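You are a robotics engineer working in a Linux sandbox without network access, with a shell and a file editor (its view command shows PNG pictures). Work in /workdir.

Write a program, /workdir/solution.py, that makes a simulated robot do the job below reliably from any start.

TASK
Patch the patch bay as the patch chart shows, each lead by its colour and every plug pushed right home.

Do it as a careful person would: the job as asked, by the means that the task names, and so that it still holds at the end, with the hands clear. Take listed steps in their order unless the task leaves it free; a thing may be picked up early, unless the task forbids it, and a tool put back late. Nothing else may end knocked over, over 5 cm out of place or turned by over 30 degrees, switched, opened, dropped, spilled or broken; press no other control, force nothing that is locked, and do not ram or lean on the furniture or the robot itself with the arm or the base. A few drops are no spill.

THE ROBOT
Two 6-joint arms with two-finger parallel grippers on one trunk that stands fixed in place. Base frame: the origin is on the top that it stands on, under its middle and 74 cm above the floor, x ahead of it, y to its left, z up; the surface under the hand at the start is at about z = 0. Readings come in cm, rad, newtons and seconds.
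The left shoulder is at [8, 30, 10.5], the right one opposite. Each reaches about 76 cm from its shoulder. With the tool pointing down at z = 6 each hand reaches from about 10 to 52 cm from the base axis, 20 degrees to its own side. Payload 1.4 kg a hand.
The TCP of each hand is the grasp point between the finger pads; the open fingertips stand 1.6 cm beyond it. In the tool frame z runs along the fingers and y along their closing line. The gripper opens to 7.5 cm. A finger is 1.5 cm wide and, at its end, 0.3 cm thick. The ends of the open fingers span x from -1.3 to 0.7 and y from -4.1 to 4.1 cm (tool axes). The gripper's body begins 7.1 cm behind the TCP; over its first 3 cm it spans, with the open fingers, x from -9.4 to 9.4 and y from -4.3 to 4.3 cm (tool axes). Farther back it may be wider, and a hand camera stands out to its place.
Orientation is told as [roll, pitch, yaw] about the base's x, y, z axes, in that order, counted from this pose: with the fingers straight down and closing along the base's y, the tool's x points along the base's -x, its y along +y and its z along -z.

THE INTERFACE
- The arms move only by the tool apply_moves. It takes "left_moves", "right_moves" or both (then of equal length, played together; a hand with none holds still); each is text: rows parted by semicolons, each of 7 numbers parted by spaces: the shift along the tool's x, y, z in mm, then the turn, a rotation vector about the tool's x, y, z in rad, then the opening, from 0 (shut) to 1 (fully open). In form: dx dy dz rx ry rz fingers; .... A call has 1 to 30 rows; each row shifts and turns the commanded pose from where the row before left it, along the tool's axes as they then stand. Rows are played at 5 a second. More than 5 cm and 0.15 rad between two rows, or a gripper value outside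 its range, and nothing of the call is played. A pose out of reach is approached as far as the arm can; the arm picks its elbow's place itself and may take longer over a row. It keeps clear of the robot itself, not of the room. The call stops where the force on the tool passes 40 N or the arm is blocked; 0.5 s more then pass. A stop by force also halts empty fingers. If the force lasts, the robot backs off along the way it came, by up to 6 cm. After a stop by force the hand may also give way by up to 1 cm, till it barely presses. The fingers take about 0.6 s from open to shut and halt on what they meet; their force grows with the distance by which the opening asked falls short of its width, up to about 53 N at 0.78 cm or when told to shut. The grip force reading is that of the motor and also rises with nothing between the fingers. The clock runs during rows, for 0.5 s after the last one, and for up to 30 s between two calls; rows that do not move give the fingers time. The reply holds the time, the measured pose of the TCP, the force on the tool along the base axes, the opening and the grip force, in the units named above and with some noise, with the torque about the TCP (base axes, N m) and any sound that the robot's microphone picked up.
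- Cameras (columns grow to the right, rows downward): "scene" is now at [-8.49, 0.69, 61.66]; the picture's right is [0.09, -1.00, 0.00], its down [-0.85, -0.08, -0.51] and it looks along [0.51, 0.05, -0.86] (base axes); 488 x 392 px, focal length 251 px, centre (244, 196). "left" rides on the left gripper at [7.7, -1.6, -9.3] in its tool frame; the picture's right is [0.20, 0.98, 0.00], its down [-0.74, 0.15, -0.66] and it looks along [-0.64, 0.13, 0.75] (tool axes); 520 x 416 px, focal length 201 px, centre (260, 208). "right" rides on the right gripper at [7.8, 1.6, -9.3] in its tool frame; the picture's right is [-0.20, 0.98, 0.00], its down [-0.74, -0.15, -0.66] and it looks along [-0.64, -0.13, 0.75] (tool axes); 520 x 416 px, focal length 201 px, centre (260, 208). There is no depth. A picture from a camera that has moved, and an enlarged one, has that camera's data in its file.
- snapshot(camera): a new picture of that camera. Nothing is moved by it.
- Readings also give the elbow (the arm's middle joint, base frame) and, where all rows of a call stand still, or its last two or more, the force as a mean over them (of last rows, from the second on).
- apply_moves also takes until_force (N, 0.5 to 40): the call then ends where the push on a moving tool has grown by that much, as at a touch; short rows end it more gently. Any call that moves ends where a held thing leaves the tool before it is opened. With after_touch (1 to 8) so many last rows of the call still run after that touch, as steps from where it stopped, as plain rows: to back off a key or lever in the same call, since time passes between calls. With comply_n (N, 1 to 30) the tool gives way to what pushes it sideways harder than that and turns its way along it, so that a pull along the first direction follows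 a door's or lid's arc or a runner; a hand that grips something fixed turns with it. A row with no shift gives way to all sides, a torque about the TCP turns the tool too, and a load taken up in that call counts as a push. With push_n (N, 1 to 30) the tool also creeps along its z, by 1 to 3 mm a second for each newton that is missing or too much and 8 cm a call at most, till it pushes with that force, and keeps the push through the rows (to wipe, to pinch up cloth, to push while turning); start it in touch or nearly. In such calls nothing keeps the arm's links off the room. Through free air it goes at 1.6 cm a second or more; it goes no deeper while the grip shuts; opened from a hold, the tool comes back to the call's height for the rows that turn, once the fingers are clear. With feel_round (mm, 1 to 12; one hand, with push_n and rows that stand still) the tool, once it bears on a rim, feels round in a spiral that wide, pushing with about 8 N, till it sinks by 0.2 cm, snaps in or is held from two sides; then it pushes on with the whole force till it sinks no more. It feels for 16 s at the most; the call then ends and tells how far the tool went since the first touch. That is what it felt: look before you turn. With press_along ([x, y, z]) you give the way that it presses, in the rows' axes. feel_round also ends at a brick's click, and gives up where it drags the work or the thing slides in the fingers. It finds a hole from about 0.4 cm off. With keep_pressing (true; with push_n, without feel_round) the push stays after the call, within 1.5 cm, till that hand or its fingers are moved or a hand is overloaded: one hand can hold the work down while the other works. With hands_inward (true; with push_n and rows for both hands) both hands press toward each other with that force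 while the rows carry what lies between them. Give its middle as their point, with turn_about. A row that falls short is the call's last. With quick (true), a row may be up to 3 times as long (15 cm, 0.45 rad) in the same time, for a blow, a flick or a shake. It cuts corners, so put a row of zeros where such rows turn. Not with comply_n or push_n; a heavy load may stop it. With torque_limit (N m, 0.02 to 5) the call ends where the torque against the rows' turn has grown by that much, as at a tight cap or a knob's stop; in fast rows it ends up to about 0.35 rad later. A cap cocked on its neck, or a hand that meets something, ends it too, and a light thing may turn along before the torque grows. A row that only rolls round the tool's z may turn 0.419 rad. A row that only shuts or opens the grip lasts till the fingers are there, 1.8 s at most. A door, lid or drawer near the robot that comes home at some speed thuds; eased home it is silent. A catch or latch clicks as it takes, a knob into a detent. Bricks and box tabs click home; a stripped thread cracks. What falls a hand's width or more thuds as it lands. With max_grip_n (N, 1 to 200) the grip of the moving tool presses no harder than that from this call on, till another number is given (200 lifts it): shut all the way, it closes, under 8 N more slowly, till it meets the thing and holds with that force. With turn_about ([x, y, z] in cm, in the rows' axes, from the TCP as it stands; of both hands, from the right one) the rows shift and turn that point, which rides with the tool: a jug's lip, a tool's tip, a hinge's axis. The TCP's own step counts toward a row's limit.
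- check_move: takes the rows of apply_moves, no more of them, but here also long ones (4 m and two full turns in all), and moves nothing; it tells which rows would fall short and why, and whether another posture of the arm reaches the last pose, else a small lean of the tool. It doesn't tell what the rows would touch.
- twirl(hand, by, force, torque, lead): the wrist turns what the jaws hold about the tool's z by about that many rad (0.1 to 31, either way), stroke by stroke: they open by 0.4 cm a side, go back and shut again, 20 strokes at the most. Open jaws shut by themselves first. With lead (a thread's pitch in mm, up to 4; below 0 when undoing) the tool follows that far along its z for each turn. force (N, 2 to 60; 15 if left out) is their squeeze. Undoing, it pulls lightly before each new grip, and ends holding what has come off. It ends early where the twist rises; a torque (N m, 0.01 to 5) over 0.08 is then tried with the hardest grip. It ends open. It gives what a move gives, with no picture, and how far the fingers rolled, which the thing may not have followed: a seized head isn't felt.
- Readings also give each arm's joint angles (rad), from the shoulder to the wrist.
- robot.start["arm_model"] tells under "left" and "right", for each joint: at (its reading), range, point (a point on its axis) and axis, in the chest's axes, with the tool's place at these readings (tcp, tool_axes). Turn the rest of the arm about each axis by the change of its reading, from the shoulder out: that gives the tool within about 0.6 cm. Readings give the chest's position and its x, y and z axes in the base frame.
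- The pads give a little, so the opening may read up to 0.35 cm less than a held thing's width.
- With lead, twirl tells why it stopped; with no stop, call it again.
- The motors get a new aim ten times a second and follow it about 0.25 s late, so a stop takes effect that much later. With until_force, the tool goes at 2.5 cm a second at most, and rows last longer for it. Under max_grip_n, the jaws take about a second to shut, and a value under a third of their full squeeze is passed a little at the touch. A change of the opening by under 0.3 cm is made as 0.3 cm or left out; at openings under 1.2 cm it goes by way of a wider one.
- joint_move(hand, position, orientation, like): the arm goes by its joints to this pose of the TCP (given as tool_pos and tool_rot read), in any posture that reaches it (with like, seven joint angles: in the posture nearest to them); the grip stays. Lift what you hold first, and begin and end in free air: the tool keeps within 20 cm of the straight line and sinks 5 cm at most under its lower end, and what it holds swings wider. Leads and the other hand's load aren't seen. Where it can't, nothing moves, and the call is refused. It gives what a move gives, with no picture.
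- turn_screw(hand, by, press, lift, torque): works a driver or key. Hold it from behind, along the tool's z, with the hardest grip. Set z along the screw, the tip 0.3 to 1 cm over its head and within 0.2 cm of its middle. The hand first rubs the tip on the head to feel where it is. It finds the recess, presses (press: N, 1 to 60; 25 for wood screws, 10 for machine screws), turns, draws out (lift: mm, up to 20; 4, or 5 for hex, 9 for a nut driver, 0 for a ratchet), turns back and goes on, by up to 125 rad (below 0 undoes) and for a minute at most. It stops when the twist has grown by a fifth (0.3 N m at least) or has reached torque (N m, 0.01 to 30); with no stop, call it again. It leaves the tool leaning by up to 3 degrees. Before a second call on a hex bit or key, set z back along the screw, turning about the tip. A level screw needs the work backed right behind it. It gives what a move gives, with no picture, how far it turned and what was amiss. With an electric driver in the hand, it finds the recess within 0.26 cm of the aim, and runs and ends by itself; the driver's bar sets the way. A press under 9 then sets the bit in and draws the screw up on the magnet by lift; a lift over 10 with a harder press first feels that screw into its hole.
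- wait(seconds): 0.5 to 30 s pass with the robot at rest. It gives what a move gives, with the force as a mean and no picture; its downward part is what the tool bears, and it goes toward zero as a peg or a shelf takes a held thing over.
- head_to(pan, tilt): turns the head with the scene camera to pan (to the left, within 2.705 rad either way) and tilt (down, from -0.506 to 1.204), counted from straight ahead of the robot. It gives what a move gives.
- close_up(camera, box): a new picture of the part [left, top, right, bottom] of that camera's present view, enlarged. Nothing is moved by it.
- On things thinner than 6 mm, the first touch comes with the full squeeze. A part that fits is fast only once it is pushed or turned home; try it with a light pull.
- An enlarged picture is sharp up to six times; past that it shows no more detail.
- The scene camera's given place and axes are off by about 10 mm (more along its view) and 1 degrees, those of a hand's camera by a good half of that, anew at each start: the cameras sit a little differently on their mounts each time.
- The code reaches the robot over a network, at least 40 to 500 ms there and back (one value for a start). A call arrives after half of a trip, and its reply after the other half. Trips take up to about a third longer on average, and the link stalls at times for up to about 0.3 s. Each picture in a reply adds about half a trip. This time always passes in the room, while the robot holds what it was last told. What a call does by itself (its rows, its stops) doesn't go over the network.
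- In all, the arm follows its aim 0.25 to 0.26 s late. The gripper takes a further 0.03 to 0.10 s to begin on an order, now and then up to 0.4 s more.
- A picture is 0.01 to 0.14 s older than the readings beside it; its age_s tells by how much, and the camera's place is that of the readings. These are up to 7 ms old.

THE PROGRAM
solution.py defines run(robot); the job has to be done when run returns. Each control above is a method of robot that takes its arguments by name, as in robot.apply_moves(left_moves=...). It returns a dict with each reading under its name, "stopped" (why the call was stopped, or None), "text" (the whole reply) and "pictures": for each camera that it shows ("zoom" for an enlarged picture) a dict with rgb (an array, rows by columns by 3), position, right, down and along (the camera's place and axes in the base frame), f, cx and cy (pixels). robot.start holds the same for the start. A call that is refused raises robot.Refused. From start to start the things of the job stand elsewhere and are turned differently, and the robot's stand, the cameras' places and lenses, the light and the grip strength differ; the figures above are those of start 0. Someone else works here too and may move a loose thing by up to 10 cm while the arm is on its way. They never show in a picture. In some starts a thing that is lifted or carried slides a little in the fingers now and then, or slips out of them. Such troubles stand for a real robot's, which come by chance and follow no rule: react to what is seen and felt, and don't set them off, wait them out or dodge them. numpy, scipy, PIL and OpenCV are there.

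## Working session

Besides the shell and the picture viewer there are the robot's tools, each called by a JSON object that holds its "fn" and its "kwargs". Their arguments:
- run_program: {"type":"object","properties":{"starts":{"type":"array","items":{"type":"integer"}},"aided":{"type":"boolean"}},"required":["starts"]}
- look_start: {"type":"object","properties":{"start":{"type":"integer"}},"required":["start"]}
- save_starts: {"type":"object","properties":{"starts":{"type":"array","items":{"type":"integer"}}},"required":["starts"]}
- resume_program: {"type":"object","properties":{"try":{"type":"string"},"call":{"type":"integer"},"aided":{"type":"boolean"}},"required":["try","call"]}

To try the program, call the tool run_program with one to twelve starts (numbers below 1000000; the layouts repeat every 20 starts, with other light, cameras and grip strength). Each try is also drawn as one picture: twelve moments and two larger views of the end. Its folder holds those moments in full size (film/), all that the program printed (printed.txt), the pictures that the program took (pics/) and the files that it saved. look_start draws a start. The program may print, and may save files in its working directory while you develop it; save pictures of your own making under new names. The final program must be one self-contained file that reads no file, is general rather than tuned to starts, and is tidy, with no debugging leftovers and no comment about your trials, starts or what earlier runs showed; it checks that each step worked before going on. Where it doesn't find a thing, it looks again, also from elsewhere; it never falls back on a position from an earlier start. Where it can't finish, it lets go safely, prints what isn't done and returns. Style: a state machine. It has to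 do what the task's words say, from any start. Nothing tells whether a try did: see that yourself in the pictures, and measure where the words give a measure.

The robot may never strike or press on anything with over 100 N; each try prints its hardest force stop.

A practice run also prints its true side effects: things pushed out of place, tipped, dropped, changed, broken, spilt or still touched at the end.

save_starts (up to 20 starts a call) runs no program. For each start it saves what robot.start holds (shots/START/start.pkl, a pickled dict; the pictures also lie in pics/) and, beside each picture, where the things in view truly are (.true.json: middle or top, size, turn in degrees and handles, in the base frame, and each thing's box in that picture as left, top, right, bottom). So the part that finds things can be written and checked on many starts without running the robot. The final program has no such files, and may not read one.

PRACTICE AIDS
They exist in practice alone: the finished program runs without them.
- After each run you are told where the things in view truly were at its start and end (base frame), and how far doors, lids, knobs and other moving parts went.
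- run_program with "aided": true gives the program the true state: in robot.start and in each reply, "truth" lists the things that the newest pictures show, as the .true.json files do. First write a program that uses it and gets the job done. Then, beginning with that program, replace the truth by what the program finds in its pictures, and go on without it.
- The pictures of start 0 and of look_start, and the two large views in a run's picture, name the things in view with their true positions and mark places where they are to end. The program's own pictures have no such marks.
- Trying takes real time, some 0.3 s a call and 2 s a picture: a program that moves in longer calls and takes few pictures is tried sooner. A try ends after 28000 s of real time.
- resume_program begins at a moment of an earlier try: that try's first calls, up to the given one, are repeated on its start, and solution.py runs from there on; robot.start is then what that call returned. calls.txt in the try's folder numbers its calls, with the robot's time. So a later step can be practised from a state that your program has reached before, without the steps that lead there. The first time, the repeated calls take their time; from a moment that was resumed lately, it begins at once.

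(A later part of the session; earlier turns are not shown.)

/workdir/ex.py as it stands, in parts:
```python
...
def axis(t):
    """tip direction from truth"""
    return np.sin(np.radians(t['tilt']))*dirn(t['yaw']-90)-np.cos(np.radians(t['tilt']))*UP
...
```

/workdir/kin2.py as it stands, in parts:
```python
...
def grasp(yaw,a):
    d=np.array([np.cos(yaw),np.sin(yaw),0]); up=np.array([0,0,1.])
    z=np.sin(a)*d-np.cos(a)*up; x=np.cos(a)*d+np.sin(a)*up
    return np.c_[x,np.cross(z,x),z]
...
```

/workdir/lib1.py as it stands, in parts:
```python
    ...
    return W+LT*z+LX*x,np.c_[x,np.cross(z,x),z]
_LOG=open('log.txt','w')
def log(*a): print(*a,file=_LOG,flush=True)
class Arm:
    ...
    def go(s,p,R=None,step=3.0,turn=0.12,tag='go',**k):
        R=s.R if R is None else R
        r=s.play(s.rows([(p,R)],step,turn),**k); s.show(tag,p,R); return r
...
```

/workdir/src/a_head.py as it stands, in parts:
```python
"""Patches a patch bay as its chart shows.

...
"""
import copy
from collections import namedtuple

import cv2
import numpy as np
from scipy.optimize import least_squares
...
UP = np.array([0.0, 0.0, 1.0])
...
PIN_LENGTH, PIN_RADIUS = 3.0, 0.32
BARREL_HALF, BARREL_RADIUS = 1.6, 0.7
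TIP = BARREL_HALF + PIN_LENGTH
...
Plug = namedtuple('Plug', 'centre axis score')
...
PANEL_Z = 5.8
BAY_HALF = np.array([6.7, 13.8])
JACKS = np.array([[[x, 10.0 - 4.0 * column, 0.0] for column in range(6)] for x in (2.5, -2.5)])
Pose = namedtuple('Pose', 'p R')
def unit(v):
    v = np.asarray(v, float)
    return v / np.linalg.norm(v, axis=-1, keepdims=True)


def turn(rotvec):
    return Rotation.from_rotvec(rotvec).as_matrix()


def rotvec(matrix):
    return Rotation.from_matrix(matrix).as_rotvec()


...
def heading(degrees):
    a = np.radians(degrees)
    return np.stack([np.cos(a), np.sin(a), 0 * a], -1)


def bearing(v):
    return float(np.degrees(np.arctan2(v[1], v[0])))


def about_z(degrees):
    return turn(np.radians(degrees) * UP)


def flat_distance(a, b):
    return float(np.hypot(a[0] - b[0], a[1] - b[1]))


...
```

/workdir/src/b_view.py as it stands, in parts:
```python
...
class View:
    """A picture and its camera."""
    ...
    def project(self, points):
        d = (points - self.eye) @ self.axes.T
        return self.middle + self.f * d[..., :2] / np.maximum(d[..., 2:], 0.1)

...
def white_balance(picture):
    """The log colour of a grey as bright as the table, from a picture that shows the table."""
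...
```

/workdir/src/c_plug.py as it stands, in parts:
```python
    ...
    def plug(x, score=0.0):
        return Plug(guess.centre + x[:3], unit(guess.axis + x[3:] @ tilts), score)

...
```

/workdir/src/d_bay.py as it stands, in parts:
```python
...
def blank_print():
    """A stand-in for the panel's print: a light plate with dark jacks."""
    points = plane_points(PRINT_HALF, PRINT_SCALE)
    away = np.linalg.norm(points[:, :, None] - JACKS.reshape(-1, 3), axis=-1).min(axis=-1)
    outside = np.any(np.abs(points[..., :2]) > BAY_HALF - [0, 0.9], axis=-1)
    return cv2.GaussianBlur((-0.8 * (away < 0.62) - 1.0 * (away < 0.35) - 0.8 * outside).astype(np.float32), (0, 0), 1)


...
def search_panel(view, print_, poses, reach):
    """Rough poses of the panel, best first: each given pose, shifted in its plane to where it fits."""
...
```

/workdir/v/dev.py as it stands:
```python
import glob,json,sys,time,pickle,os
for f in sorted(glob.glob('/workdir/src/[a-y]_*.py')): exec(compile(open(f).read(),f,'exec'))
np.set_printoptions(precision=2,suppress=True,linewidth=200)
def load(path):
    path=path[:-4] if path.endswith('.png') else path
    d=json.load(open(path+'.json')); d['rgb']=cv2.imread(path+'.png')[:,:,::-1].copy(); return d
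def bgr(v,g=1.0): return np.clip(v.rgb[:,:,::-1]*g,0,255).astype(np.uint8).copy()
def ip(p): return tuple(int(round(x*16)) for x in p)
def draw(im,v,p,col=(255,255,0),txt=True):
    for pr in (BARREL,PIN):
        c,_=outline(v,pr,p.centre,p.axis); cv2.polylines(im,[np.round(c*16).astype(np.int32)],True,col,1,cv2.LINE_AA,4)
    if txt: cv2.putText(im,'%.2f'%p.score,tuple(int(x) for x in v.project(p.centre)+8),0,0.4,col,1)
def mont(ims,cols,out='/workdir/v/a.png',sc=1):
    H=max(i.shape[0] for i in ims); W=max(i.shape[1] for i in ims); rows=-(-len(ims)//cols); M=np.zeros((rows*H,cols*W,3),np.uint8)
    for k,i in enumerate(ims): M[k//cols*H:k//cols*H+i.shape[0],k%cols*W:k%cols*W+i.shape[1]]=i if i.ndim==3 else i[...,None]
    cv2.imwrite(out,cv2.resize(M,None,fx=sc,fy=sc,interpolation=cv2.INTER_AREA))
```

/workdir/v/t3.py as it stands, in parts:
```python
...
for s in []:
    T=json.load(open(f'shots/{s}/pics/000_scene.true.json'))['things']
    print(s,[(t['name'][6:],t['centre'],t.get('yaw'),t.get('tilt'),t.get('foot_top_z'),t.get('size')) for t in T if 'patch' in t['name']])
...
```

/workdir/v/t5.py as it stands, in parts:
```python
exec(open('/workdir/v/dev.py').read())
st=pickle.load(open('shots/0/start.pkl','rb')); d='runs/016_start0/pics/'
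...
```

```bash
cd /workdir; cat > src/f_arm.py <<'E'
# ---------------------------------------------------------------- the arms

FINGERS_DOWN = np.diag([-1.0, 1.0, -1.0])
SHOULDER, SHOULDER_OFFSET = np.array([6.0, 30.0, 10.5]), 2.0
UPPER_ARM, FOREARM, FOREARM_BEND, WRIST = 26.4, np.hypot(24.5, 6.0), np.arctan2(6.0, 24.5), 7.4
TCP_FROM_WRIST = np.array([4.395, 0.0, 16.63])
LOWEST = np.array([-2.583, -1.536, 0.035, -1.536, 0.035, -2.059])
HIGHEST = np.array([3.019, 2.059, 3.054, 1.536, 3.107, 2.059])
SLACK = np.array([4.5, 13, 10, 8, 8, 8]) / 1000        # how far friction keeps a joint behind its aim, rad
STIFFNESS = np.array([80, 80, 80, 10, 10, 10])         # N m / rad
STROKE, FINGER_END = 7.5, 1.6


class Setback(Exception):
    """A step didn't work."""


def tool_axes(yaw, pitch):
    """Fingers that point along a bearing, `pitch` degrees up from straight down."""
    return about_z(yaw) @ turn([0, -np.radians(pitch), 0]) @ FINGERS_DOWN


def shifted(pose, shift):
    return Pose(pose.p + shift, pose.R)


def placed(plug, pose):
    """A plug that is told in a pose's axes, in the base frame."""
    return Plug(pose.p + pose.R @ plug.centre, pose.R @ plug.axis, plug.score)


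def within(plug, pose):
    return Plug((plug.centre - pose.p) @ pose.R, plug.axis @ pose.R, plug.score)


def between(a, b, share):
    return Pose(a.p + share * (b.p - a.p), a.R @ turn(share * rotvec(a.R.T @ b.R)))


def steps(a, b, length, angle):
    """Poses from a, which is left out, to b, no farther apart than given."""
    count = int(np.ceil(max(np.linalg.norm(b.p - a.p) / length, np.linalg.norm(rotvec(a.R.T @ b.R)) / angle, 1)))
    return [between(a, b, k / count) for k in range(1, count + 1)]


def joints_for(side, pose):
    """Joint angles for a pose of the left (1) or right (-1) tool; those of the stretched arm if it is too far."""
    x, z = pose.R[:, 0], pose.R[:, 2]
    wrist = pose.p - pose.R @ TCP_FROM_WRIST - SHOULDER * [1, side, 1]
    azimuth = np.arctan2(wrist[1], wrist[0])
    out = np.array([np.cos(azimuth), np.sin(azimuth), 0])
    dip = np.arctan2(-z[2], z @ out)
    r, h = wrist @ out - SHOULDER_OFFSET - WRIST * np.cos(dip), wrist[2] + WRIST * np.sin(dip)
    span = np.hypot(r, h)
    rise = np.arctan2(h, r) + np.arccos(min((span ** 2 + UPPER_ARM ** 2 - FOREARM ** 2) / (2 * span * UPPER_ARM), 1))
    fore = FOREARM_BEND - np.arctan2(h - UPPER_ARM * np.sin(rise), r - UPPER_ARM * np.cos(rise))
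    under = -np.sin(dip) * out - np.cos(dip) * UP
    roll = np.arctan2(-pose.R[:, 1] @ under, x @ under)
    swing = np.arcsin(np.clip(z[1] * out[0] - z[0] * out[1], -1, 1))
    return np.array([-side * azimuth, np.pi / 2 - rise, fore + rise, dip - fore, np.pi / 2 + side * swing, -side * roll])


def leeway(q):
    """How far the joints stay from their ends and the elbow from being stretched, in rad."""
    return min((q - LOWEST).min(), (HIGHEST - q).min(), q[2] - FOREARM_BEND - 0.3)


def links(side, q):
    """The elbow, the wrist and the tool's pose at these joint angles."""
    out = np.array([np.cos(q[0]), -side * np.sin(q[0]), 0])

    def ray(rise):
        return np.cos(rise) * out + np.sin(rise) * UP

    fore = q[1] + q[2] - np.pi / 2
    dip, swing, roll = fore + q[3], side * (q[4] - np.pi / 2), -side * q[5]
    elbow = SHOULDER * [1, side, 1] + SHOULDER_OFFSET * out + UPPER_ARM * ray(np.pi / 2 - q[1])
    wrist = elbow + FOREARM * ray(FOREARM_BEND - fore) + WRIST * ray(-dip)
    z = np.cos(swing) * ray(-dip) + np.sin(swing) * np.array([-out[1], out[0], 0])
    under = ray(-dip - np.pi / 2)
    x = np.cos(roll) * under + np.sin(roll) * np.cross(z, under)
    axes = np.column_stack([x, np.cross(z, x), z])
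    return elbow, wrist, Pose(wrist + axes @ TCP_FROM_WRIST, axes)


def pose_at(side, q):
    return links(side, np.clip(q, LOWEST + 0.005, HIGHEST - 0.005))[2]


def eased(side, pose):
    """The pose, leaned toward or away from the shoulder as little as it takes to be within reach."""
    level = unit(np.cross(UP, pose.p - SHOULDER * [1, side, 1]))
    leaned = (Pose(pose.p, turn(np.radians(a) * level) @ pose.R) for a in sorted(range(-45, 46, 3), key=abs))
    return next((other for other in leaned if leeway(joints_for(side, other)) > 0.04), pose)


class Link:
    """The robot and its latest readings."""

    def __init__(self, robot):
        self.robot, self.readings = robot, robot.start

    def move(self, **arguments):
        self.readings = self.robot.apply_moves(**arguments)
        return self.readings

    def picture(self, camera, box=None):
        if box is None:
            return self.robot.snapshot(camera=camera)['pictures'][camera]
        return self.robot.close_up(camera=camera, box=box)['pictures']['zoom']


def zoom_box(view, pixels, margin):
    """A box of the picture's shape that holds these pixels, or as many of them as the picture does."""
    low = np.clip(np.min(pixels, axis=0) - margin, 0, view.size)
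    high = np.clip(np.max(pixels, axis=0) + margin, 0, view.size)
    half = view.size / 2 * np.clip(np.max((high - low) / view.size), 1 / 6, 1)
    middle = np.clip((low + high) / 2, half, view.size - half)
    return [int(x) for x in (*(middle - half), *(middle + half))]


class Arm:
    """One arm with its camera. Aims lead the wanted poses by the joints' friction and give."""

    def __init__(self, link, hand):
        self.link, self.hand, self.side = link, hand, 1 if hand == 'left' else -1
        self.aim, self.opening = self.pose, 1.0
        picture = link.readings['pictures'][hand]
        self.tone = white_balance(picture)
        self.lens = View(picture).within(self.pose)
        self.mount = np.zeros(3)
        self.heard = ''

    @property
    def pose(self):
        position, angles = (self.link.readings[f'{self.hand}_tool_{key}'] for key in ('pos', 'rot'))
        return Pose(np.array(position), Rotation.from_euler('xyz', angles).as_matrix() @ FINGERS_DOWN)

    @property
    def gap(self):
        return self.link.readings[f'{self.hand}_finger_gap']

    def look(self, points=None, margin=0.0):
        """A view in the tool's axes; enlarged around these points of it, with a margin in cm, if any."""
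        box = None
        if points is not None:
            points = np.atleast_2d(points) - self.mount
            scale = self.lens.f / np.linalg.norm(points[0] - self.lens.eye)
            box = zoom_box(self.lens, self.lens.project(points), margin * scale)
        view = View(self.link.picture(self.hand, box), self.tone)
        view.eye, view.axes = self.lens.eye + self.mount, self.lens.axes
        return view

    def play(self, aims):
        """Sends the arm through these aims, one a row."""
        rows = []
        for far in aims:
            for aim in steps(self.aim, far, 4.8, 0.145):
                rows.append((aim, [*10 * (aim.p - self.aim.p) @ self.aim.R, *rotvec(self.aim.R.T @ aim.R), self.opening]))
                self.aim = aim
        self.heard = ''
        for first in range(0, len(rows), 30):
            text = ';'.join(' '.join(f'{x:.5f}' for x in row) for _, row in rows[first:first + 30])
            reply = self.link.move(**{f'{self.hand}_moves': text})
            self.heard += reply['text']
            note_move(self, reply)  #DBG
            if reply['stopped'] or 'out of reach' in reply['text']:
                self.aim = self.pose
                raise Setback(f"the {self.hand} arm didn't get there: {reply['stopped'] or 'out of reach'}")

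    def follow(self, poses, push=None, free=True):
        """Takes the tool through these poses. `push` is a force for it to bear on what it meets."""
        q = joints_for(self.side, self.pose)
        path = np.array([q] + [joints_for(self.side, pose) for pose in poses])
        aims = []
        for k in range(1, len(path)):
            lead = SLACK * np.tanh((path[min(k + 2, len(path) - 1)] - path[max(k - 3, 0)]) / 0.002)
            if push is not None:
                lead = self.give(path[k], push)
            aims.append(pose_at(self.side, path[k] + lead))
        self.play(aims + aims[-1:])
        if free and push is None:
            q = joints_for(self.side, self.pose)
            lag = np.clip(joints_for(self.side, self.aim) - q, -1.3 * SLACK, 1.3 * SLACK)
            self.aim = links(self.side, q + lag)[2]

    def give(self, q, force):
        """How far each joint gives way under a force at the TCP."""
        here = links(self.side, q)[2].p
        levers = np.array([links(self.side, q + step)[2].p - here for step in 1e-5 * np.eye(6)]) / 1e-3
        return levers @ force / STIFFNESS

    def glide(self, pose, step=1.5, free=True):
        """A straight move at `step` cm a row."""
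        self.follow(steps(self.pose, pose, step, 0.06 * step), free=free)

    def settle(self, pose, within_cm=0.15):
        """A straight move, made up for once if it ends off the mark."""
        self.glide(pose)
        if np.linalg.norm(self.pose.p - pose.p) > within_cm:
            self.glide(pose)

    def relax(self):
        """Takes off any push."""
        self.play(steps(self.aim, self.pose, 2.0, 0.08))

    def grip(self, gap):
        self.opening = min(gap / STROKE, 1.0)
        self.play([self.aim] * 2)


E
cat > src/g_plan.py <<'E'
# ---------------------------------------------------------------- planning

PIN_GAP, BARREL_GAP, TAKING_GAP, LETTING_GAP = 2.4, 2.7, 3.6, 2.5
HOLD = np.array([0.2, 0.0, 0.7])       # the barrel's middle in the hand that plugs it in
HOLD_ANGLE = 30                        # between that hand's fingers and the plug, in degrees
TETHER = 21.0                          # how far a plug can be taken from its lead's other one
Grasp = namedtuple('Grasp', 'cost side pose')
Meeting = namedtuple('Meeting', 'give yaw')


@functools.lru_cache(maxsize=None)
def finger_balls(gap):
    """Balls (x, y, z, radius) that fill the two fingers, in the tool's axes."""
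    balls = []
    for depth in (0.2, 1.0, 2.0, 3.2, 4.5, 6.0, 7.5):
        radius = min(0.15 + 0.12 * depth, 1.0)
        for x in np.linspace(radius - 0.5 - 0.87 * depth, 0.7 - radius, 2 + int(0.6 * depth)):
            balls += [(x, y * (gap / 2 + radius), FINGER_END - depth, radius) for y in (-1, 1)]
    return np.array(balls)


@functools.lru_cache(maxsize=None)
def body_balls(side):
    """The same for the gripper's rail, its motor and its camera."""
    rail = [(x, y, -8.4, 1.3) for x in (-8.1, -5, -2, 1) for y in (-4.3, -1.5, 1.5, 4.3)]
    return np.array(rail + [(-4.4, 0, -12.5, 4.0), (5, -side, -11.5, 1.2), (8.6, -1.7 * side, -10.3, 2.4)])


def plug_balls(plug):
    places = [(TIP - 0.3, PIN_RADIUS), (3.0, PIN_RADIUS), (2.0, PIN_RADIUS)]
    places += [(along, BARREL_RADIUS) for along in (1.0, 0.0, -1.0)]
    return np.array([(*(plug.centre + along * plug.axis), radius) for along, radius in places])


def moved_balls(balls, pose):
    return np.column_stack([pose.p + balls[:, :3] @ pose.R.T, balls[:, 3]])


class Room:
    """What the hands have to keep clear of."""

    def __init__(self, bay, edges):
        self.bay, self.edges = bay, edges
        self.seated = {}       # colour by jack, as (row, column)
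        self.loose = []        # (colour, plug)

    def mouth(self, jack):
        return self.bay.p + self.bay.R @ JACKS[jack]

    def from_bay(self, points):
        beyond = np.abs((points - self.bay.p) @ self.bay.R)[..., :2] - BAY_HALF
        beyond = np.concatenate([beyond, points[..., 2:] - PANEL_Z - 0.1], axis=-1)
        return np.linalg.norm(np.maximum(beyond, 0), axis=-1) + np.minimum(beyond.max(axis=-1), 0)

    def space(self, balls):
        """The least distance of these balls from the bay, its plugs, the walls and the robot's mast."""
        points = balls[:, :3]
        distances = [self.from_bay(points), np.hypot(points[:, 0], points[:, 1]) - 5.5]
        distances += [np.sign(a) * (a + b * points[:, 0] - points[:, 1]) for a, b in self.edges]
        for jack in self.seated:
            away = points - self.mouth(jack)
            away[:, 2] -= np.clip(away[:, 2], 0, 3.2)
            distances.append(np.linalg.norm(away, axis=1) - BARREL_RADIUS)
        return (np.min(distances, axis=0) - balls[:, 3]).min()

    def clearance(self, side, pose, gap, held=None, floor=-1.0):
        """How near the arm comes to anything; fingers and a held plug may go down to `floor`."""
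        elbow, wrist, _ = links(side, joints_for(side, pose))
        ends = finger_balls(round(gap, 1))
        ends = moved_balls(ends if held is None else np.vstack([ends, plug_balls(held)]), pose)
        body = np.vstack([moved_balls(body_balls(side), pose), [(*elbow, 6.0), (*wrist, 4.5)]])
        return min(self.space(ends), (ends[:, 2] - ends[:, 3]).min() - floor,
                   self.space(body) - 0.4, (body[:, 2] - body[:, 3]).min() - 2.0)

    def others(self, plug):
        """The loose plugs but that one."""
        return [other for _, other in self.loose if np.linalg.norm(other.centre - plug.centre) > 1.2]

    def crowding(self, pose, gap, others):
        """How near the fingers come to other plugs."""
        if not others:
            return np.inf
        fingers = moved_balls(finger_balls(round(gap, 1)), pose)
        plugs = np.vstack([plug_balls(other) for other in others])
        return (np.linalg.norm(fingers[:, None, :3] - plugs[:, :3], axis=-1) - fingers[:, 3:] - plugs[:, 3]).min()


def sweep(side, a, b):
    """Poses along the line from a to b that turn the tool the way its joints can go."""
    qa, qb = joints_for(side, a), joints_for(side, b)
    count = int(np.ceil(max(np.abs(qb - qa).max() / 0.11, np.linalg.norm(b.p - a.p) / 3.0,
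                            np.linalg.norm(rotvec(a.R.T @ b.R)) / 0.11, 1)))
    poses = []
    for share in np.arange(1, count) / count:
        arc = links(side, qa + share * (qb - qa))[2]
        line = eased(side, Pose(a.p + share * (b.p - a.p), arc.R))
        poses.append(line if leeway(joints_for(side, line)) > 0 else arc)
    return poses + [b]


def route(room, side, start, goal, gap, held=None):
    """The lowest way to a pose that keeps clear: up, across and down."""
    def clearance(pose):
        return room.clearance(side, pose, gap, held, floor=1.0)

    wanted = min(1.5, clearance(start) - 0.2, clearance(goal) - 0.2)
    best = (-np.inf, None)
    for level in (0, 7, 9, 11, 13, 15.5, 18, 21, 25):
        if 0 < level < min(start.p[2], goal.p[2]):
            continue
        up, down = (eased(side, shifted(pose, UP * (level - pose.p[2]))) if level > pose.p[2] else pose
                    for pose in (start, goal))
        across = sweep(side, up, down)
        poses = sweep(side, start, up) * (up is not start) + across + sweep(side, down, goal) * (down is not goal)
        least = min(clearance(pose) for pose in poses)
        if least >= wanted and min(clearance(pose) for pose in across[len(across) // 2:][:1]) >= min(1.5, wanted + 1):
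            return poses
        if least > best[0] + 0.2:
            best = (least, poses)
    return best[1]


def across_plug(plug, along, ahead, pitch, roll):
    """The tool's pose with the fingertips just past a lying plug's axis, `along` cm from the barrel's middle.

    The camera is on the pin's side if `ahead` is 1, and on the cable's side if it is -1.
    """
    x = ahead * plug.axis
    z = unit(x * x[2] - UP)
    axes = turn(np.radians(roll) * x) @ np.column_stack([x, np.cross(z, x), z]) @ turn([0, -np.radians(pitch), 0])
    return Pose(plug.centre + along * plug.axis - 0.9 * axes[:, 2], axes)


def best_grasp(room, plug, sides, by_pin, least=0.2):
    """The best way to take a lying plug by its pin, or else by its barrel; None if there is none."""
    if by_pin:
        gap, ways = PIN_GAP, itertools.product([TIP - 0.8], [1], (0, -4, -8), (0, 10, -10, 20, -20))
    else:
        gap, ways = BARREL_GAP, itertools.product([0.2], (1, -1), range(-30, 31, 10), (0, 12, -12, 24, -24))
    others, found = room.others(plug), []
    for way in ways:
        pose = across_plug(plug, *way)
        above = shifted(pose, -2.5 * pose.R[:, 2])
        for side in sides:
            free = min(leeway(joints_for(side, pose)), leeway(joints_for(side, above)))
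            if free < 0.04:
                continue
            clear = min(room.clearance(side, pose, gap), room.clearance(side, above, gap),
                        room.crowding(pose, gap, others) + 0.3)
            if clear > least:
                cost = 0.04 * (abs(way[2]) + abs(way[3])) - 4 * min(free, 0.25) - min(clear, 1.5)
                found.append(Grasp(cost + 0.02 * flat_distance(pose.p, SHOULDER * [1, side, 1]), side, pose))
    return min(found, key=lambda grasp: grasp.cost, default=None)


def resting_pose(room, side, pose, held, tether):
    """Where a hand can lay its plug down so that the pin is easy to pick up; None if nowhere."""
    now = placed(held, pose)
    others = room.others(now)
    spots = np.mgrid[14:42:2.0, -36:37:2.0, 0.7:1].reshape(3, -1).T
    costs = 0.1 * np.linalg.norm(spots - now.centre, axis=1) + np.maximum(7 - room.from_bay(spots), 0)
    for other in others:
        costs += np.maximum(6 - np.linalg.norm(spots - other.centre - other.axis, axis=1), 0)
    if tether is not None:
        costs += 0.5 * np.maximum(np.linalg.norm((spots - tether)[:, :2], axis=1) - TETHER + 4, 0)
    turns = sorted(range(-170, 180, 20), key=abs)
    ways = sorted((cost + 0.008 * abs(a), k, a) for k, cost in enumerate(costs) if cost < 5 for a in turns)
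    slope = np.degrees(np.arctan2(held.axis[2], abs(held.axis[0]))) * np.sign(held.axis[0])
    for _, k, angle in ways[:3000]:
        lying = Plug(spots[k], heading(bearing(now.axis) + angle), 1.0)
        pick = across_plug(lying, TIP - 0.8, 1, 0, 0)
        if not any(leeway(joints_for(s, pick)) > 0.2 and room.clearance(s, pick, PIN_GAP) > 2 for s in (1, -1)):
            continue
        for pitch in sorted(range(-30, 31, 10), key=lambda a: abs(a + slope))[:3]:
            axes = tool_axes(bearing(-np.sign(held.axis[0]) * lying.axis), pitch)
            lay = Pose(lying.centre - axes @ held.centre, axes)
            balls = moved_balls(np.vstack([finger_balls(1.3), plug_balls(held)]), lay)
            lay = shifted(lay, UP * (0.25 - (balls[:, 2] - balls[:, 3]).min()))
            if (min(leeway(joints_for(side, shifted(lay, UP * z))) for z in (0, 2.5)) > 0.06
                    and room.clearance(side, lay, BARREL_GAP, held) > 1 and room.crowding(lay, BARREL_GAP, others) > 0.5):
                return lay
    return None


def barrel_hold(plug, yaw, angle=HOLD_ANGLE):
    """The pose in which a hand that comes along a bearing holds an upright plug for plugging it in."""
    level = unit(heading(yaw) - plug.axis * (heading(yaw) @ plug.axis))
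    cos, sin = np.cos(np.radians(angle)), np.sin(np.radians(angle))
    x, z = sin * plug.axis - cos * level, cos * plug.axis + sin * level
    axes = np.column_stack([x, np.cross(z, x), z])
    return Pose(plug.centre - axes @ HOLD, axes)


def stand_off(hold, distance):
    """A pose from which the open fingers come sideways onto an upright barrel."""
    return shifted(hold, distance * hold.R @ unit([0.77, 0, -0.64]))


def backed_off(pose):
    return shifted(pose, pose.R @ [1.0, 0, -7.0])


def meeting(room, side, held, mouth, tether):
    """Where a hand that holds a pin offers the plug, and along which bearing the other hand comes."""
    lean = np.degrees(np.arctan2(held.axis[2], held.axis[0]))
    ways = []
    for x, y, z, swing in itertools.product(range(16, 31, 2), range(-6, 7, 3), (12, 13.5, 15, 17, 19), (0, -12, 12)):
        place = np.array([x, y, z], float)
        cost = 0.3 * z + 0.06 * abs(x - 22) + 0.04 * abs(swing) + 0.08 * abs(y - mouth[1])
        if tether is not None:
            cost += 0.5 * max(np.linalg.norm(place - tether) - TETHER + 3, 0)
        ways.append((cost, Meeting(Pose(place, tool_axes(swing - 90 * side, 75 - lean)), swing + 60 * side)))
    for _, way in sorted(ways, key=lambda item: item[0]):
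        hold = barrel_hold(placed(held, way.give), way.yaw)
        poses = [(side, way.give), (side, backed_off(way.give)), (-side, hold), (-side, stand_off(hold, 5))]
        if all(leeway(joints_for(s, pose)) > 0.15 and room.clearance(s, pose, TAKING_GAP) > 1.8 for s, pose in poses):
            return way
    raise Setback('there is no room to hand the plug over')


def over_jack(panel, jack, held, yaw, height):
    """The tool's pose that has the held plug square to the panel, its tip at a height over a jack."""
    level = unit(UP - held.axis * held.axis[2])
    across = heading(yaw) @ panel.R.T
    axes = (np.column_stack([-panel.R[:, 2], across, np.cross(across, panel.R[:, 2])])
            @ np.array([held.axis, level, np.cross(held.axis, level)]))
    return Pose(panel.p + panel.R @ (JACKS[jack] + height * UP) - axes @ (held.centre + TIP * held.axis), axes)


def plugging_yaw(room, side, jack, held):
    """The bearing, counted on the bay, along which a hand best reaches to a jack."""
    def merit(yaw):
        poses = [over_jack(room.bay, jack, held, yaw, height) for height in (-PIN_LENGTH, 4.0)]
        free = min(leeway(joints_for(side, pose)) for pose in poses)
        clear = room.clearance(side, poses[0], LETTING_GAP)
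        return 10 * min(free, 0.35) + 2 * min(clear, 1.2) - 0.01 * abs(yaw + 25 * side)

    return max(range(-50, 51, 5), key=merit)


E
python - <<'E'
s=open('/workdir/src/a_head.py').read()
s=s.replace("import copy\nfrom collections import namedtuple","import copy\nimport enum\nimport functools\nimport itertools\nfrom collections import Counter, namedtuple")
open('/workdir/src/a_head.py','w').write(s)
E
cat > v/t7.py <<'E'
exec(open('/workdir/v/dev.py').read())
L={}; exec(open('/workdir/lib1.py').read().replace("_LOG=open('log.txt','w')",""),L)
rng=np.random.default_rng(0)
for k in range(5):
    P=Pose(np.array([25,10,8.])+rng.normal(size=3)*4,tool_axes(rng.normal()*40,rng.uniform(0,60))@turn(rng.normal(size=3)*.1))
    for h,s in(('left',1),('right',-1)):
        q=joints_for(s,P); q0=L['ik'](h,*P)[0]; B=pose_at(s,q)
        print(None if q0 is None else np.abs(q-q0).max().round(6),leeway(q).round(2),np.abs(B.p-P.p).max().round(4),np.abs(B.R-P.R).max().round(4),end=' | ')
    print()
for x in (30,45,50,54,58): 
    q=joints_for(1,Pose(np.array([x,30,3.]),tool_axes(0,0))); print(x,q,leeway(q))
for s in range(20):
    T=json.load(open(f'shots/{s}/pics/000_scene.true.json'))['things']
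    tb=[t for t in T if t['name']=='patch bay']
    if not tb: print(s,'no bay'); continue
    c=np.array(tb[0]['centre']); c[2]=PANEL_Z
    sc=load(f'shots/{s}/pics/000_scene'); room=Room(Pose(c,about_z(tb[0]['yaw']+90)),[(60,0),(-90,0)])
    room.loose=[(t['name'].split()[0],Plug(np.array(t['centre'])-1.0*heading(t['yaw']-90),heading(t['yaw']-90),1)) for t in T if t['name'].endswith('plug')]
    t0=time.time(); out=[]
    for col,p in room.loose:
        g=best_grasp(room,p,(1,-1),True); r=''
        if g is None:
            g=best_grasp(room,p,(1,-1),False); r='R'
            if g is not None:
                lay=resting_pose(room,g.side,g.pose,within(p,g.pose),None); r+='!' if lay is None else '(%d,%d>%d,%d)'%(*p.centre[:2],*lay.p[:2])
        out.append(col[0]+r+('X' if g is None else '%.1f'%g.cost))
    held=within(Plug(np.array([0,0,0.7]),heading(0),1),across_plug(Plug(np.array([0,0,0.7]),heading(0),1),TIP-.8,1,0,0))
    ms=[meeting(room,sd,held,room.mouth(j),None) for sd,j in((1,(1,0)),(-1,(1,4)))]
    hb=within(Plug(np.zeros(3),-UP,1),barrel_hold(Plug(np.zeros(3),-UP,1),0))
    print(s,' '.join(out),[(m.give.p.tolist(),m.yaw) for m in ms],[plugging_yaw(room,sd,j,hb) for sd,j in((-1,(0,0)),(1,(0,4)))],'%.1f'%(time.time()-t0))
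E
python v/t7.py
```

```text
0.0 0.73 0.0 0.0 | 0.0 0.52 0.0 0.0 | 
0.0 0.52 0.0 0.0 | 0.0 0.54 0.0 0.0 | 
0.0 0.46 0.0 0.0 | 0.0 0.04 0.0 0.0 | 
0.0 0.44 0.0 0.0 | None -0.46 9.4984 0.4275 | 
0.0 0.52 0.0 0.0 | 0.0 0.48 0.0 0.0 | 
30 [-0.    0.12  2.09  0.94  1.57 -0.  ] 0.599530824088268
45 [-0.    0.68  1.3   1.17  1.57 -0.  ] 0.3676957493965569
50 [-0.    0.93  0.85  1.36  1.57 -0.  ] 0.17467691941192065
54 [-0.    1.25  0.24  1.65  1.57 -0.  ] -0.29999999999999993
58 [-0.    1.28  0.24  1.63  1.57 -0.  ] -0.3
0 no bay
1 no bay
2 no bay
3 no bay
4 no bay
5 no bay
6 no bay
7 no bay
8 no bay
9 no bay
10 no bay
11 no bay
12 no bay
13 no bay
14 no bay
15 no bay
16 no bay
17 no bay
18 no bay
19 no bay
```

```bash
cd /workdir; python - <<'E'
import json
T=json.load(open('shots/3/pics/000_scene.true.json')); print([t['name'] for t in T['things']])
import glob
for s in (0,3):
    T=json.load(open(f'runs/010_start{s}/truth.json')); T=T if isinstance(T,list) else T['things']; print([t['name'] for t in T])
E
python - <<'E'
s=open('/workdir/v/t7.py').read()
s=s[:s.index('L={}')]+s[s.index('for s in range(20)'):]
s=s.replace("""    tb=[t for t in T if t['name']=='patch bay']
    if not tb: print(s,'no bay'); continue
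    c=np.array(tb[0]['centre']); c[2]=PANEL_Z
""","""    sc=load(f'shots/{s}/pics/000_scene'); v=View(sc,white_balance(sc))
    bay=search_panel(v,blank_print(),[Pose(np.array([32,0,PANEL_Z]),about_z(a)) for a in range(-45,46,3)],16)[0]
""").replace("Pose(c,about_z(tb[0]['yaw']+90))","bay").replace("print(s,' '","print(s,bay.p[:2].round(),round(bearing(bay.R[:,0])),' '")
open('/workdir/v/t7.py','w').write(s)
E
python v/t7.py
```

```text
['red lead', 'red plug', 'red plug', 'blue lead', 'blue plug', 'blue plug', 'yellow lead', 'yellow plug', 'yellow plug', 'green lead', 'green plug', 'green plug', 'white lead', 'white plug', 'white plug', 'tailpiece']
['red lead', 'red plug', 'red plug', 'blue lead', 'blue plug', 'blue plug', 'yellow lead', 'yellow plug', 'yellow plug', 'green lead', 'green plug', 'green plug', 'white lead', 'white plug', 'white plug', 'guitar bridge', 'patch bay']
['red lead', 'red plug', 'red plug', 'blue lead', 'blue plug', 'blue plug', 'yellow lead', 'yellow plug', 'yellow plug', 'green lead', 'green plug', 'green plug', 'white lead', 'white plug', 'white plug', 'guitar bridge', 'patch bay']
0 [38.  0.] 0 r-1.5 r-1.5 b-1.7 b-1.7 y-1.7 y-1.8 g-1.6 g-1.6 w-1.5 w-1.5 [([22.0, 6.0, 12.0], 60), ([22.0, -6.0, 12.0], -60)] [50, -25] 0.2
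1 [39. -4.] -6 r-1.4 r-1.4 b-1.7 b-1.6 y-0.9 y-1.5 g-1.6 g-1.6 w-1.4 w-1.4 [([22.0, 6.0, 12.0], 60), ([22.0, -6.0, 12.0], -60)] [35, -40] 0.2
2 [35. -1.] 9 r-1.6 r-1.6 b-1.3 b-1.3 y-1.3 y-1.6 g-1.4 g-1.4 w-1.3 w-1.3 [([22.0, 6.0, 12.0], 60), ([22.0, -6.0, 12.0], -60)] [25, -25] 0.2
3 [38. -0.] 12 r-1.6 r-1.6 b-1.4 b-1.4 y-1.6 y-1.7 g-1.7 g-1.7 w-1.7 w-1.7 [([22.0, 6.0, 12.0], 60), ([22.0, -6.0, 12.0], -60)] [35, -50] 0.2
4 [36. -5.] -9 r-1.3 r-1.3 b-1.7 b-1.6 y-1.8 y-1.8 g-1.7 w-1.7 w-1.8 [([22.0, 6.0, 12.0], 60), ([22.0, -6.0, 12.0], -60)] [25, -40] 0.2
5 [31. -1.] -3 r-1.7 r-1.8 b-1.5 b-1.6 y-1.8 y-1.9 g-1.9 w-1.7 w-1.7 [([22.0, 6.0, 12.0], 60), ([22.0, -6.0, 12.0], -60)] [25, -25] 0.2
6 [25. 10.] 15 r-1.6 r-1.4 b-1.5 b-1.6 y-0.9 y-1.6 g-1.6 g-1.6 w-1.5 [([16.0, 3.0, 12.0], 72), ([22.0, 3.0, 12.0], -60)] [50, -25] 0.2
7 [39.  0.] -15 r-1.7 r-1.6 b-1.7 b-1.7 y-1.5 y-1.6 g-1.4 g-1.4 [([22.0, 6.0, 12.0], 60), ([22.0, -6.0, 12.0], -60)] [25, -25] 0.2
8 [37.  1.] 9 r-1.4 r-1.4 b-1.7 b-1.7 y0.1 yR!-1.4 g-1.5 g-1.5 w-1.7 [([22.0, 6.0, 12.0], 60), ([22.0, -6.0, 12.0], -60)] [40, -25] 0.9
9 [29.  7.] 12 r-1.7 r-1.7 b-1.5 b-1.5 y-1.6 y-1.6 g-1.5 g-1.4 w-1.5 w-1.5 [([16.0, 3.0, 12.0], 60), ([22.0, 0.0, 12.0], -60)] [50, -25] 0.2
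10 [30.  1.] -6 r-1.4 r-1.4 b-1.7 b-1.7 y-1.4 y-1.4 g-1.7 g-1.8 [([22.0, 6.0, 12.0], 60), ([22.0, -6.0, 12.0], -60)] [30, -25] 0.1
11 [30.  0.] -18 r-1.4 r-1.4 b-1.4 b-1.4 y-1.0 y-1.5 g-1.4 g-1.5 w-1.9 w-1.9 [([22.0, 6.0, 12.0], 60), ([22.0, -6.0, 12.0], -60)] [40, -25] 0.2
12 [33.  3.] 6 r-1.5 r-1.0 b-1.9 b-1.8 y-1.5 y-1.5 g-1.8 g-1.8 [([22.0, 6.0, 12.0], 60), ([22.0, -3.0, 12.0], -60)] [50, -25] 0.1
13 [31. -0.] -3 r-1.3 r-1.3 b-1.8 b-1.7 y-0.5 y-1.5 g-1.7 g-1.8 w-1.7 [([22.0, 6.0, 12.0], 60), ([22.0, -6.0, 12.0], -60)] [25, -25] 0.1
14 [33. -1.] 15 r-1.6 r-1.5 b-1.8 b-1.8 y-0.2 y-1.5 g-1.8 g-1.7 w-1.6 w-1.7 [([22.0, 6.0, 12.0], 60), ([22.0, -6.0, 12.0], -60)] [25, -25] 0.2
15 [29. -6.] -6 r-1.6 r-1.5 b-1.4 b-1.4 y-1.0 y-1.4 g-1.7 g-1.7 w-1.8 w-1.7 [([22.0, 3.0, 12.0], 60), ([18.0, -3.0, 12.0], -60)] [25, -25] 0.2
16 [31. -3.] 0 r-1.3 r-1.3 b-1.6 b-1.6 y-1.4 y-1.4 g-1.7 g-1.6 w-1.8 w-1.9 [([22.0, 6.0, 12.0], 60), ([20.0, -6.0, 12.0], -60)] [25, -25] 0.2
17 [29.  2.] 6 r-1.5 r-1.5 b-1.9 b-1.8 y-1.3 y-1.4 g-1.4 g-1.4 [([18.0, 6.0, 12.0], 60), ([22.0, -6.0, 12.0], -60)] [25, -25] 0.1
18 [34.  2.] 15 r-1.4 r-1.4 b-1.8 b-1.7 y-1.4 y-1.5 g-1.7 g-1.7 w-1.8 [([22.0, 6.0, 12.0], 60), ([22.0, -6.0, 12.0], -60)] [25, -25] 0.1
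19 [36. -1.] 12 r-1.5 r-1.5 b-1.6 b-1.5 y-1.6 y-1.6 g-1.4 g-1.4 [([22.0, 6.0, 12.0], 60), ([22.0, -6.0, 12.0], -60)] [25, -30] 0.1
```

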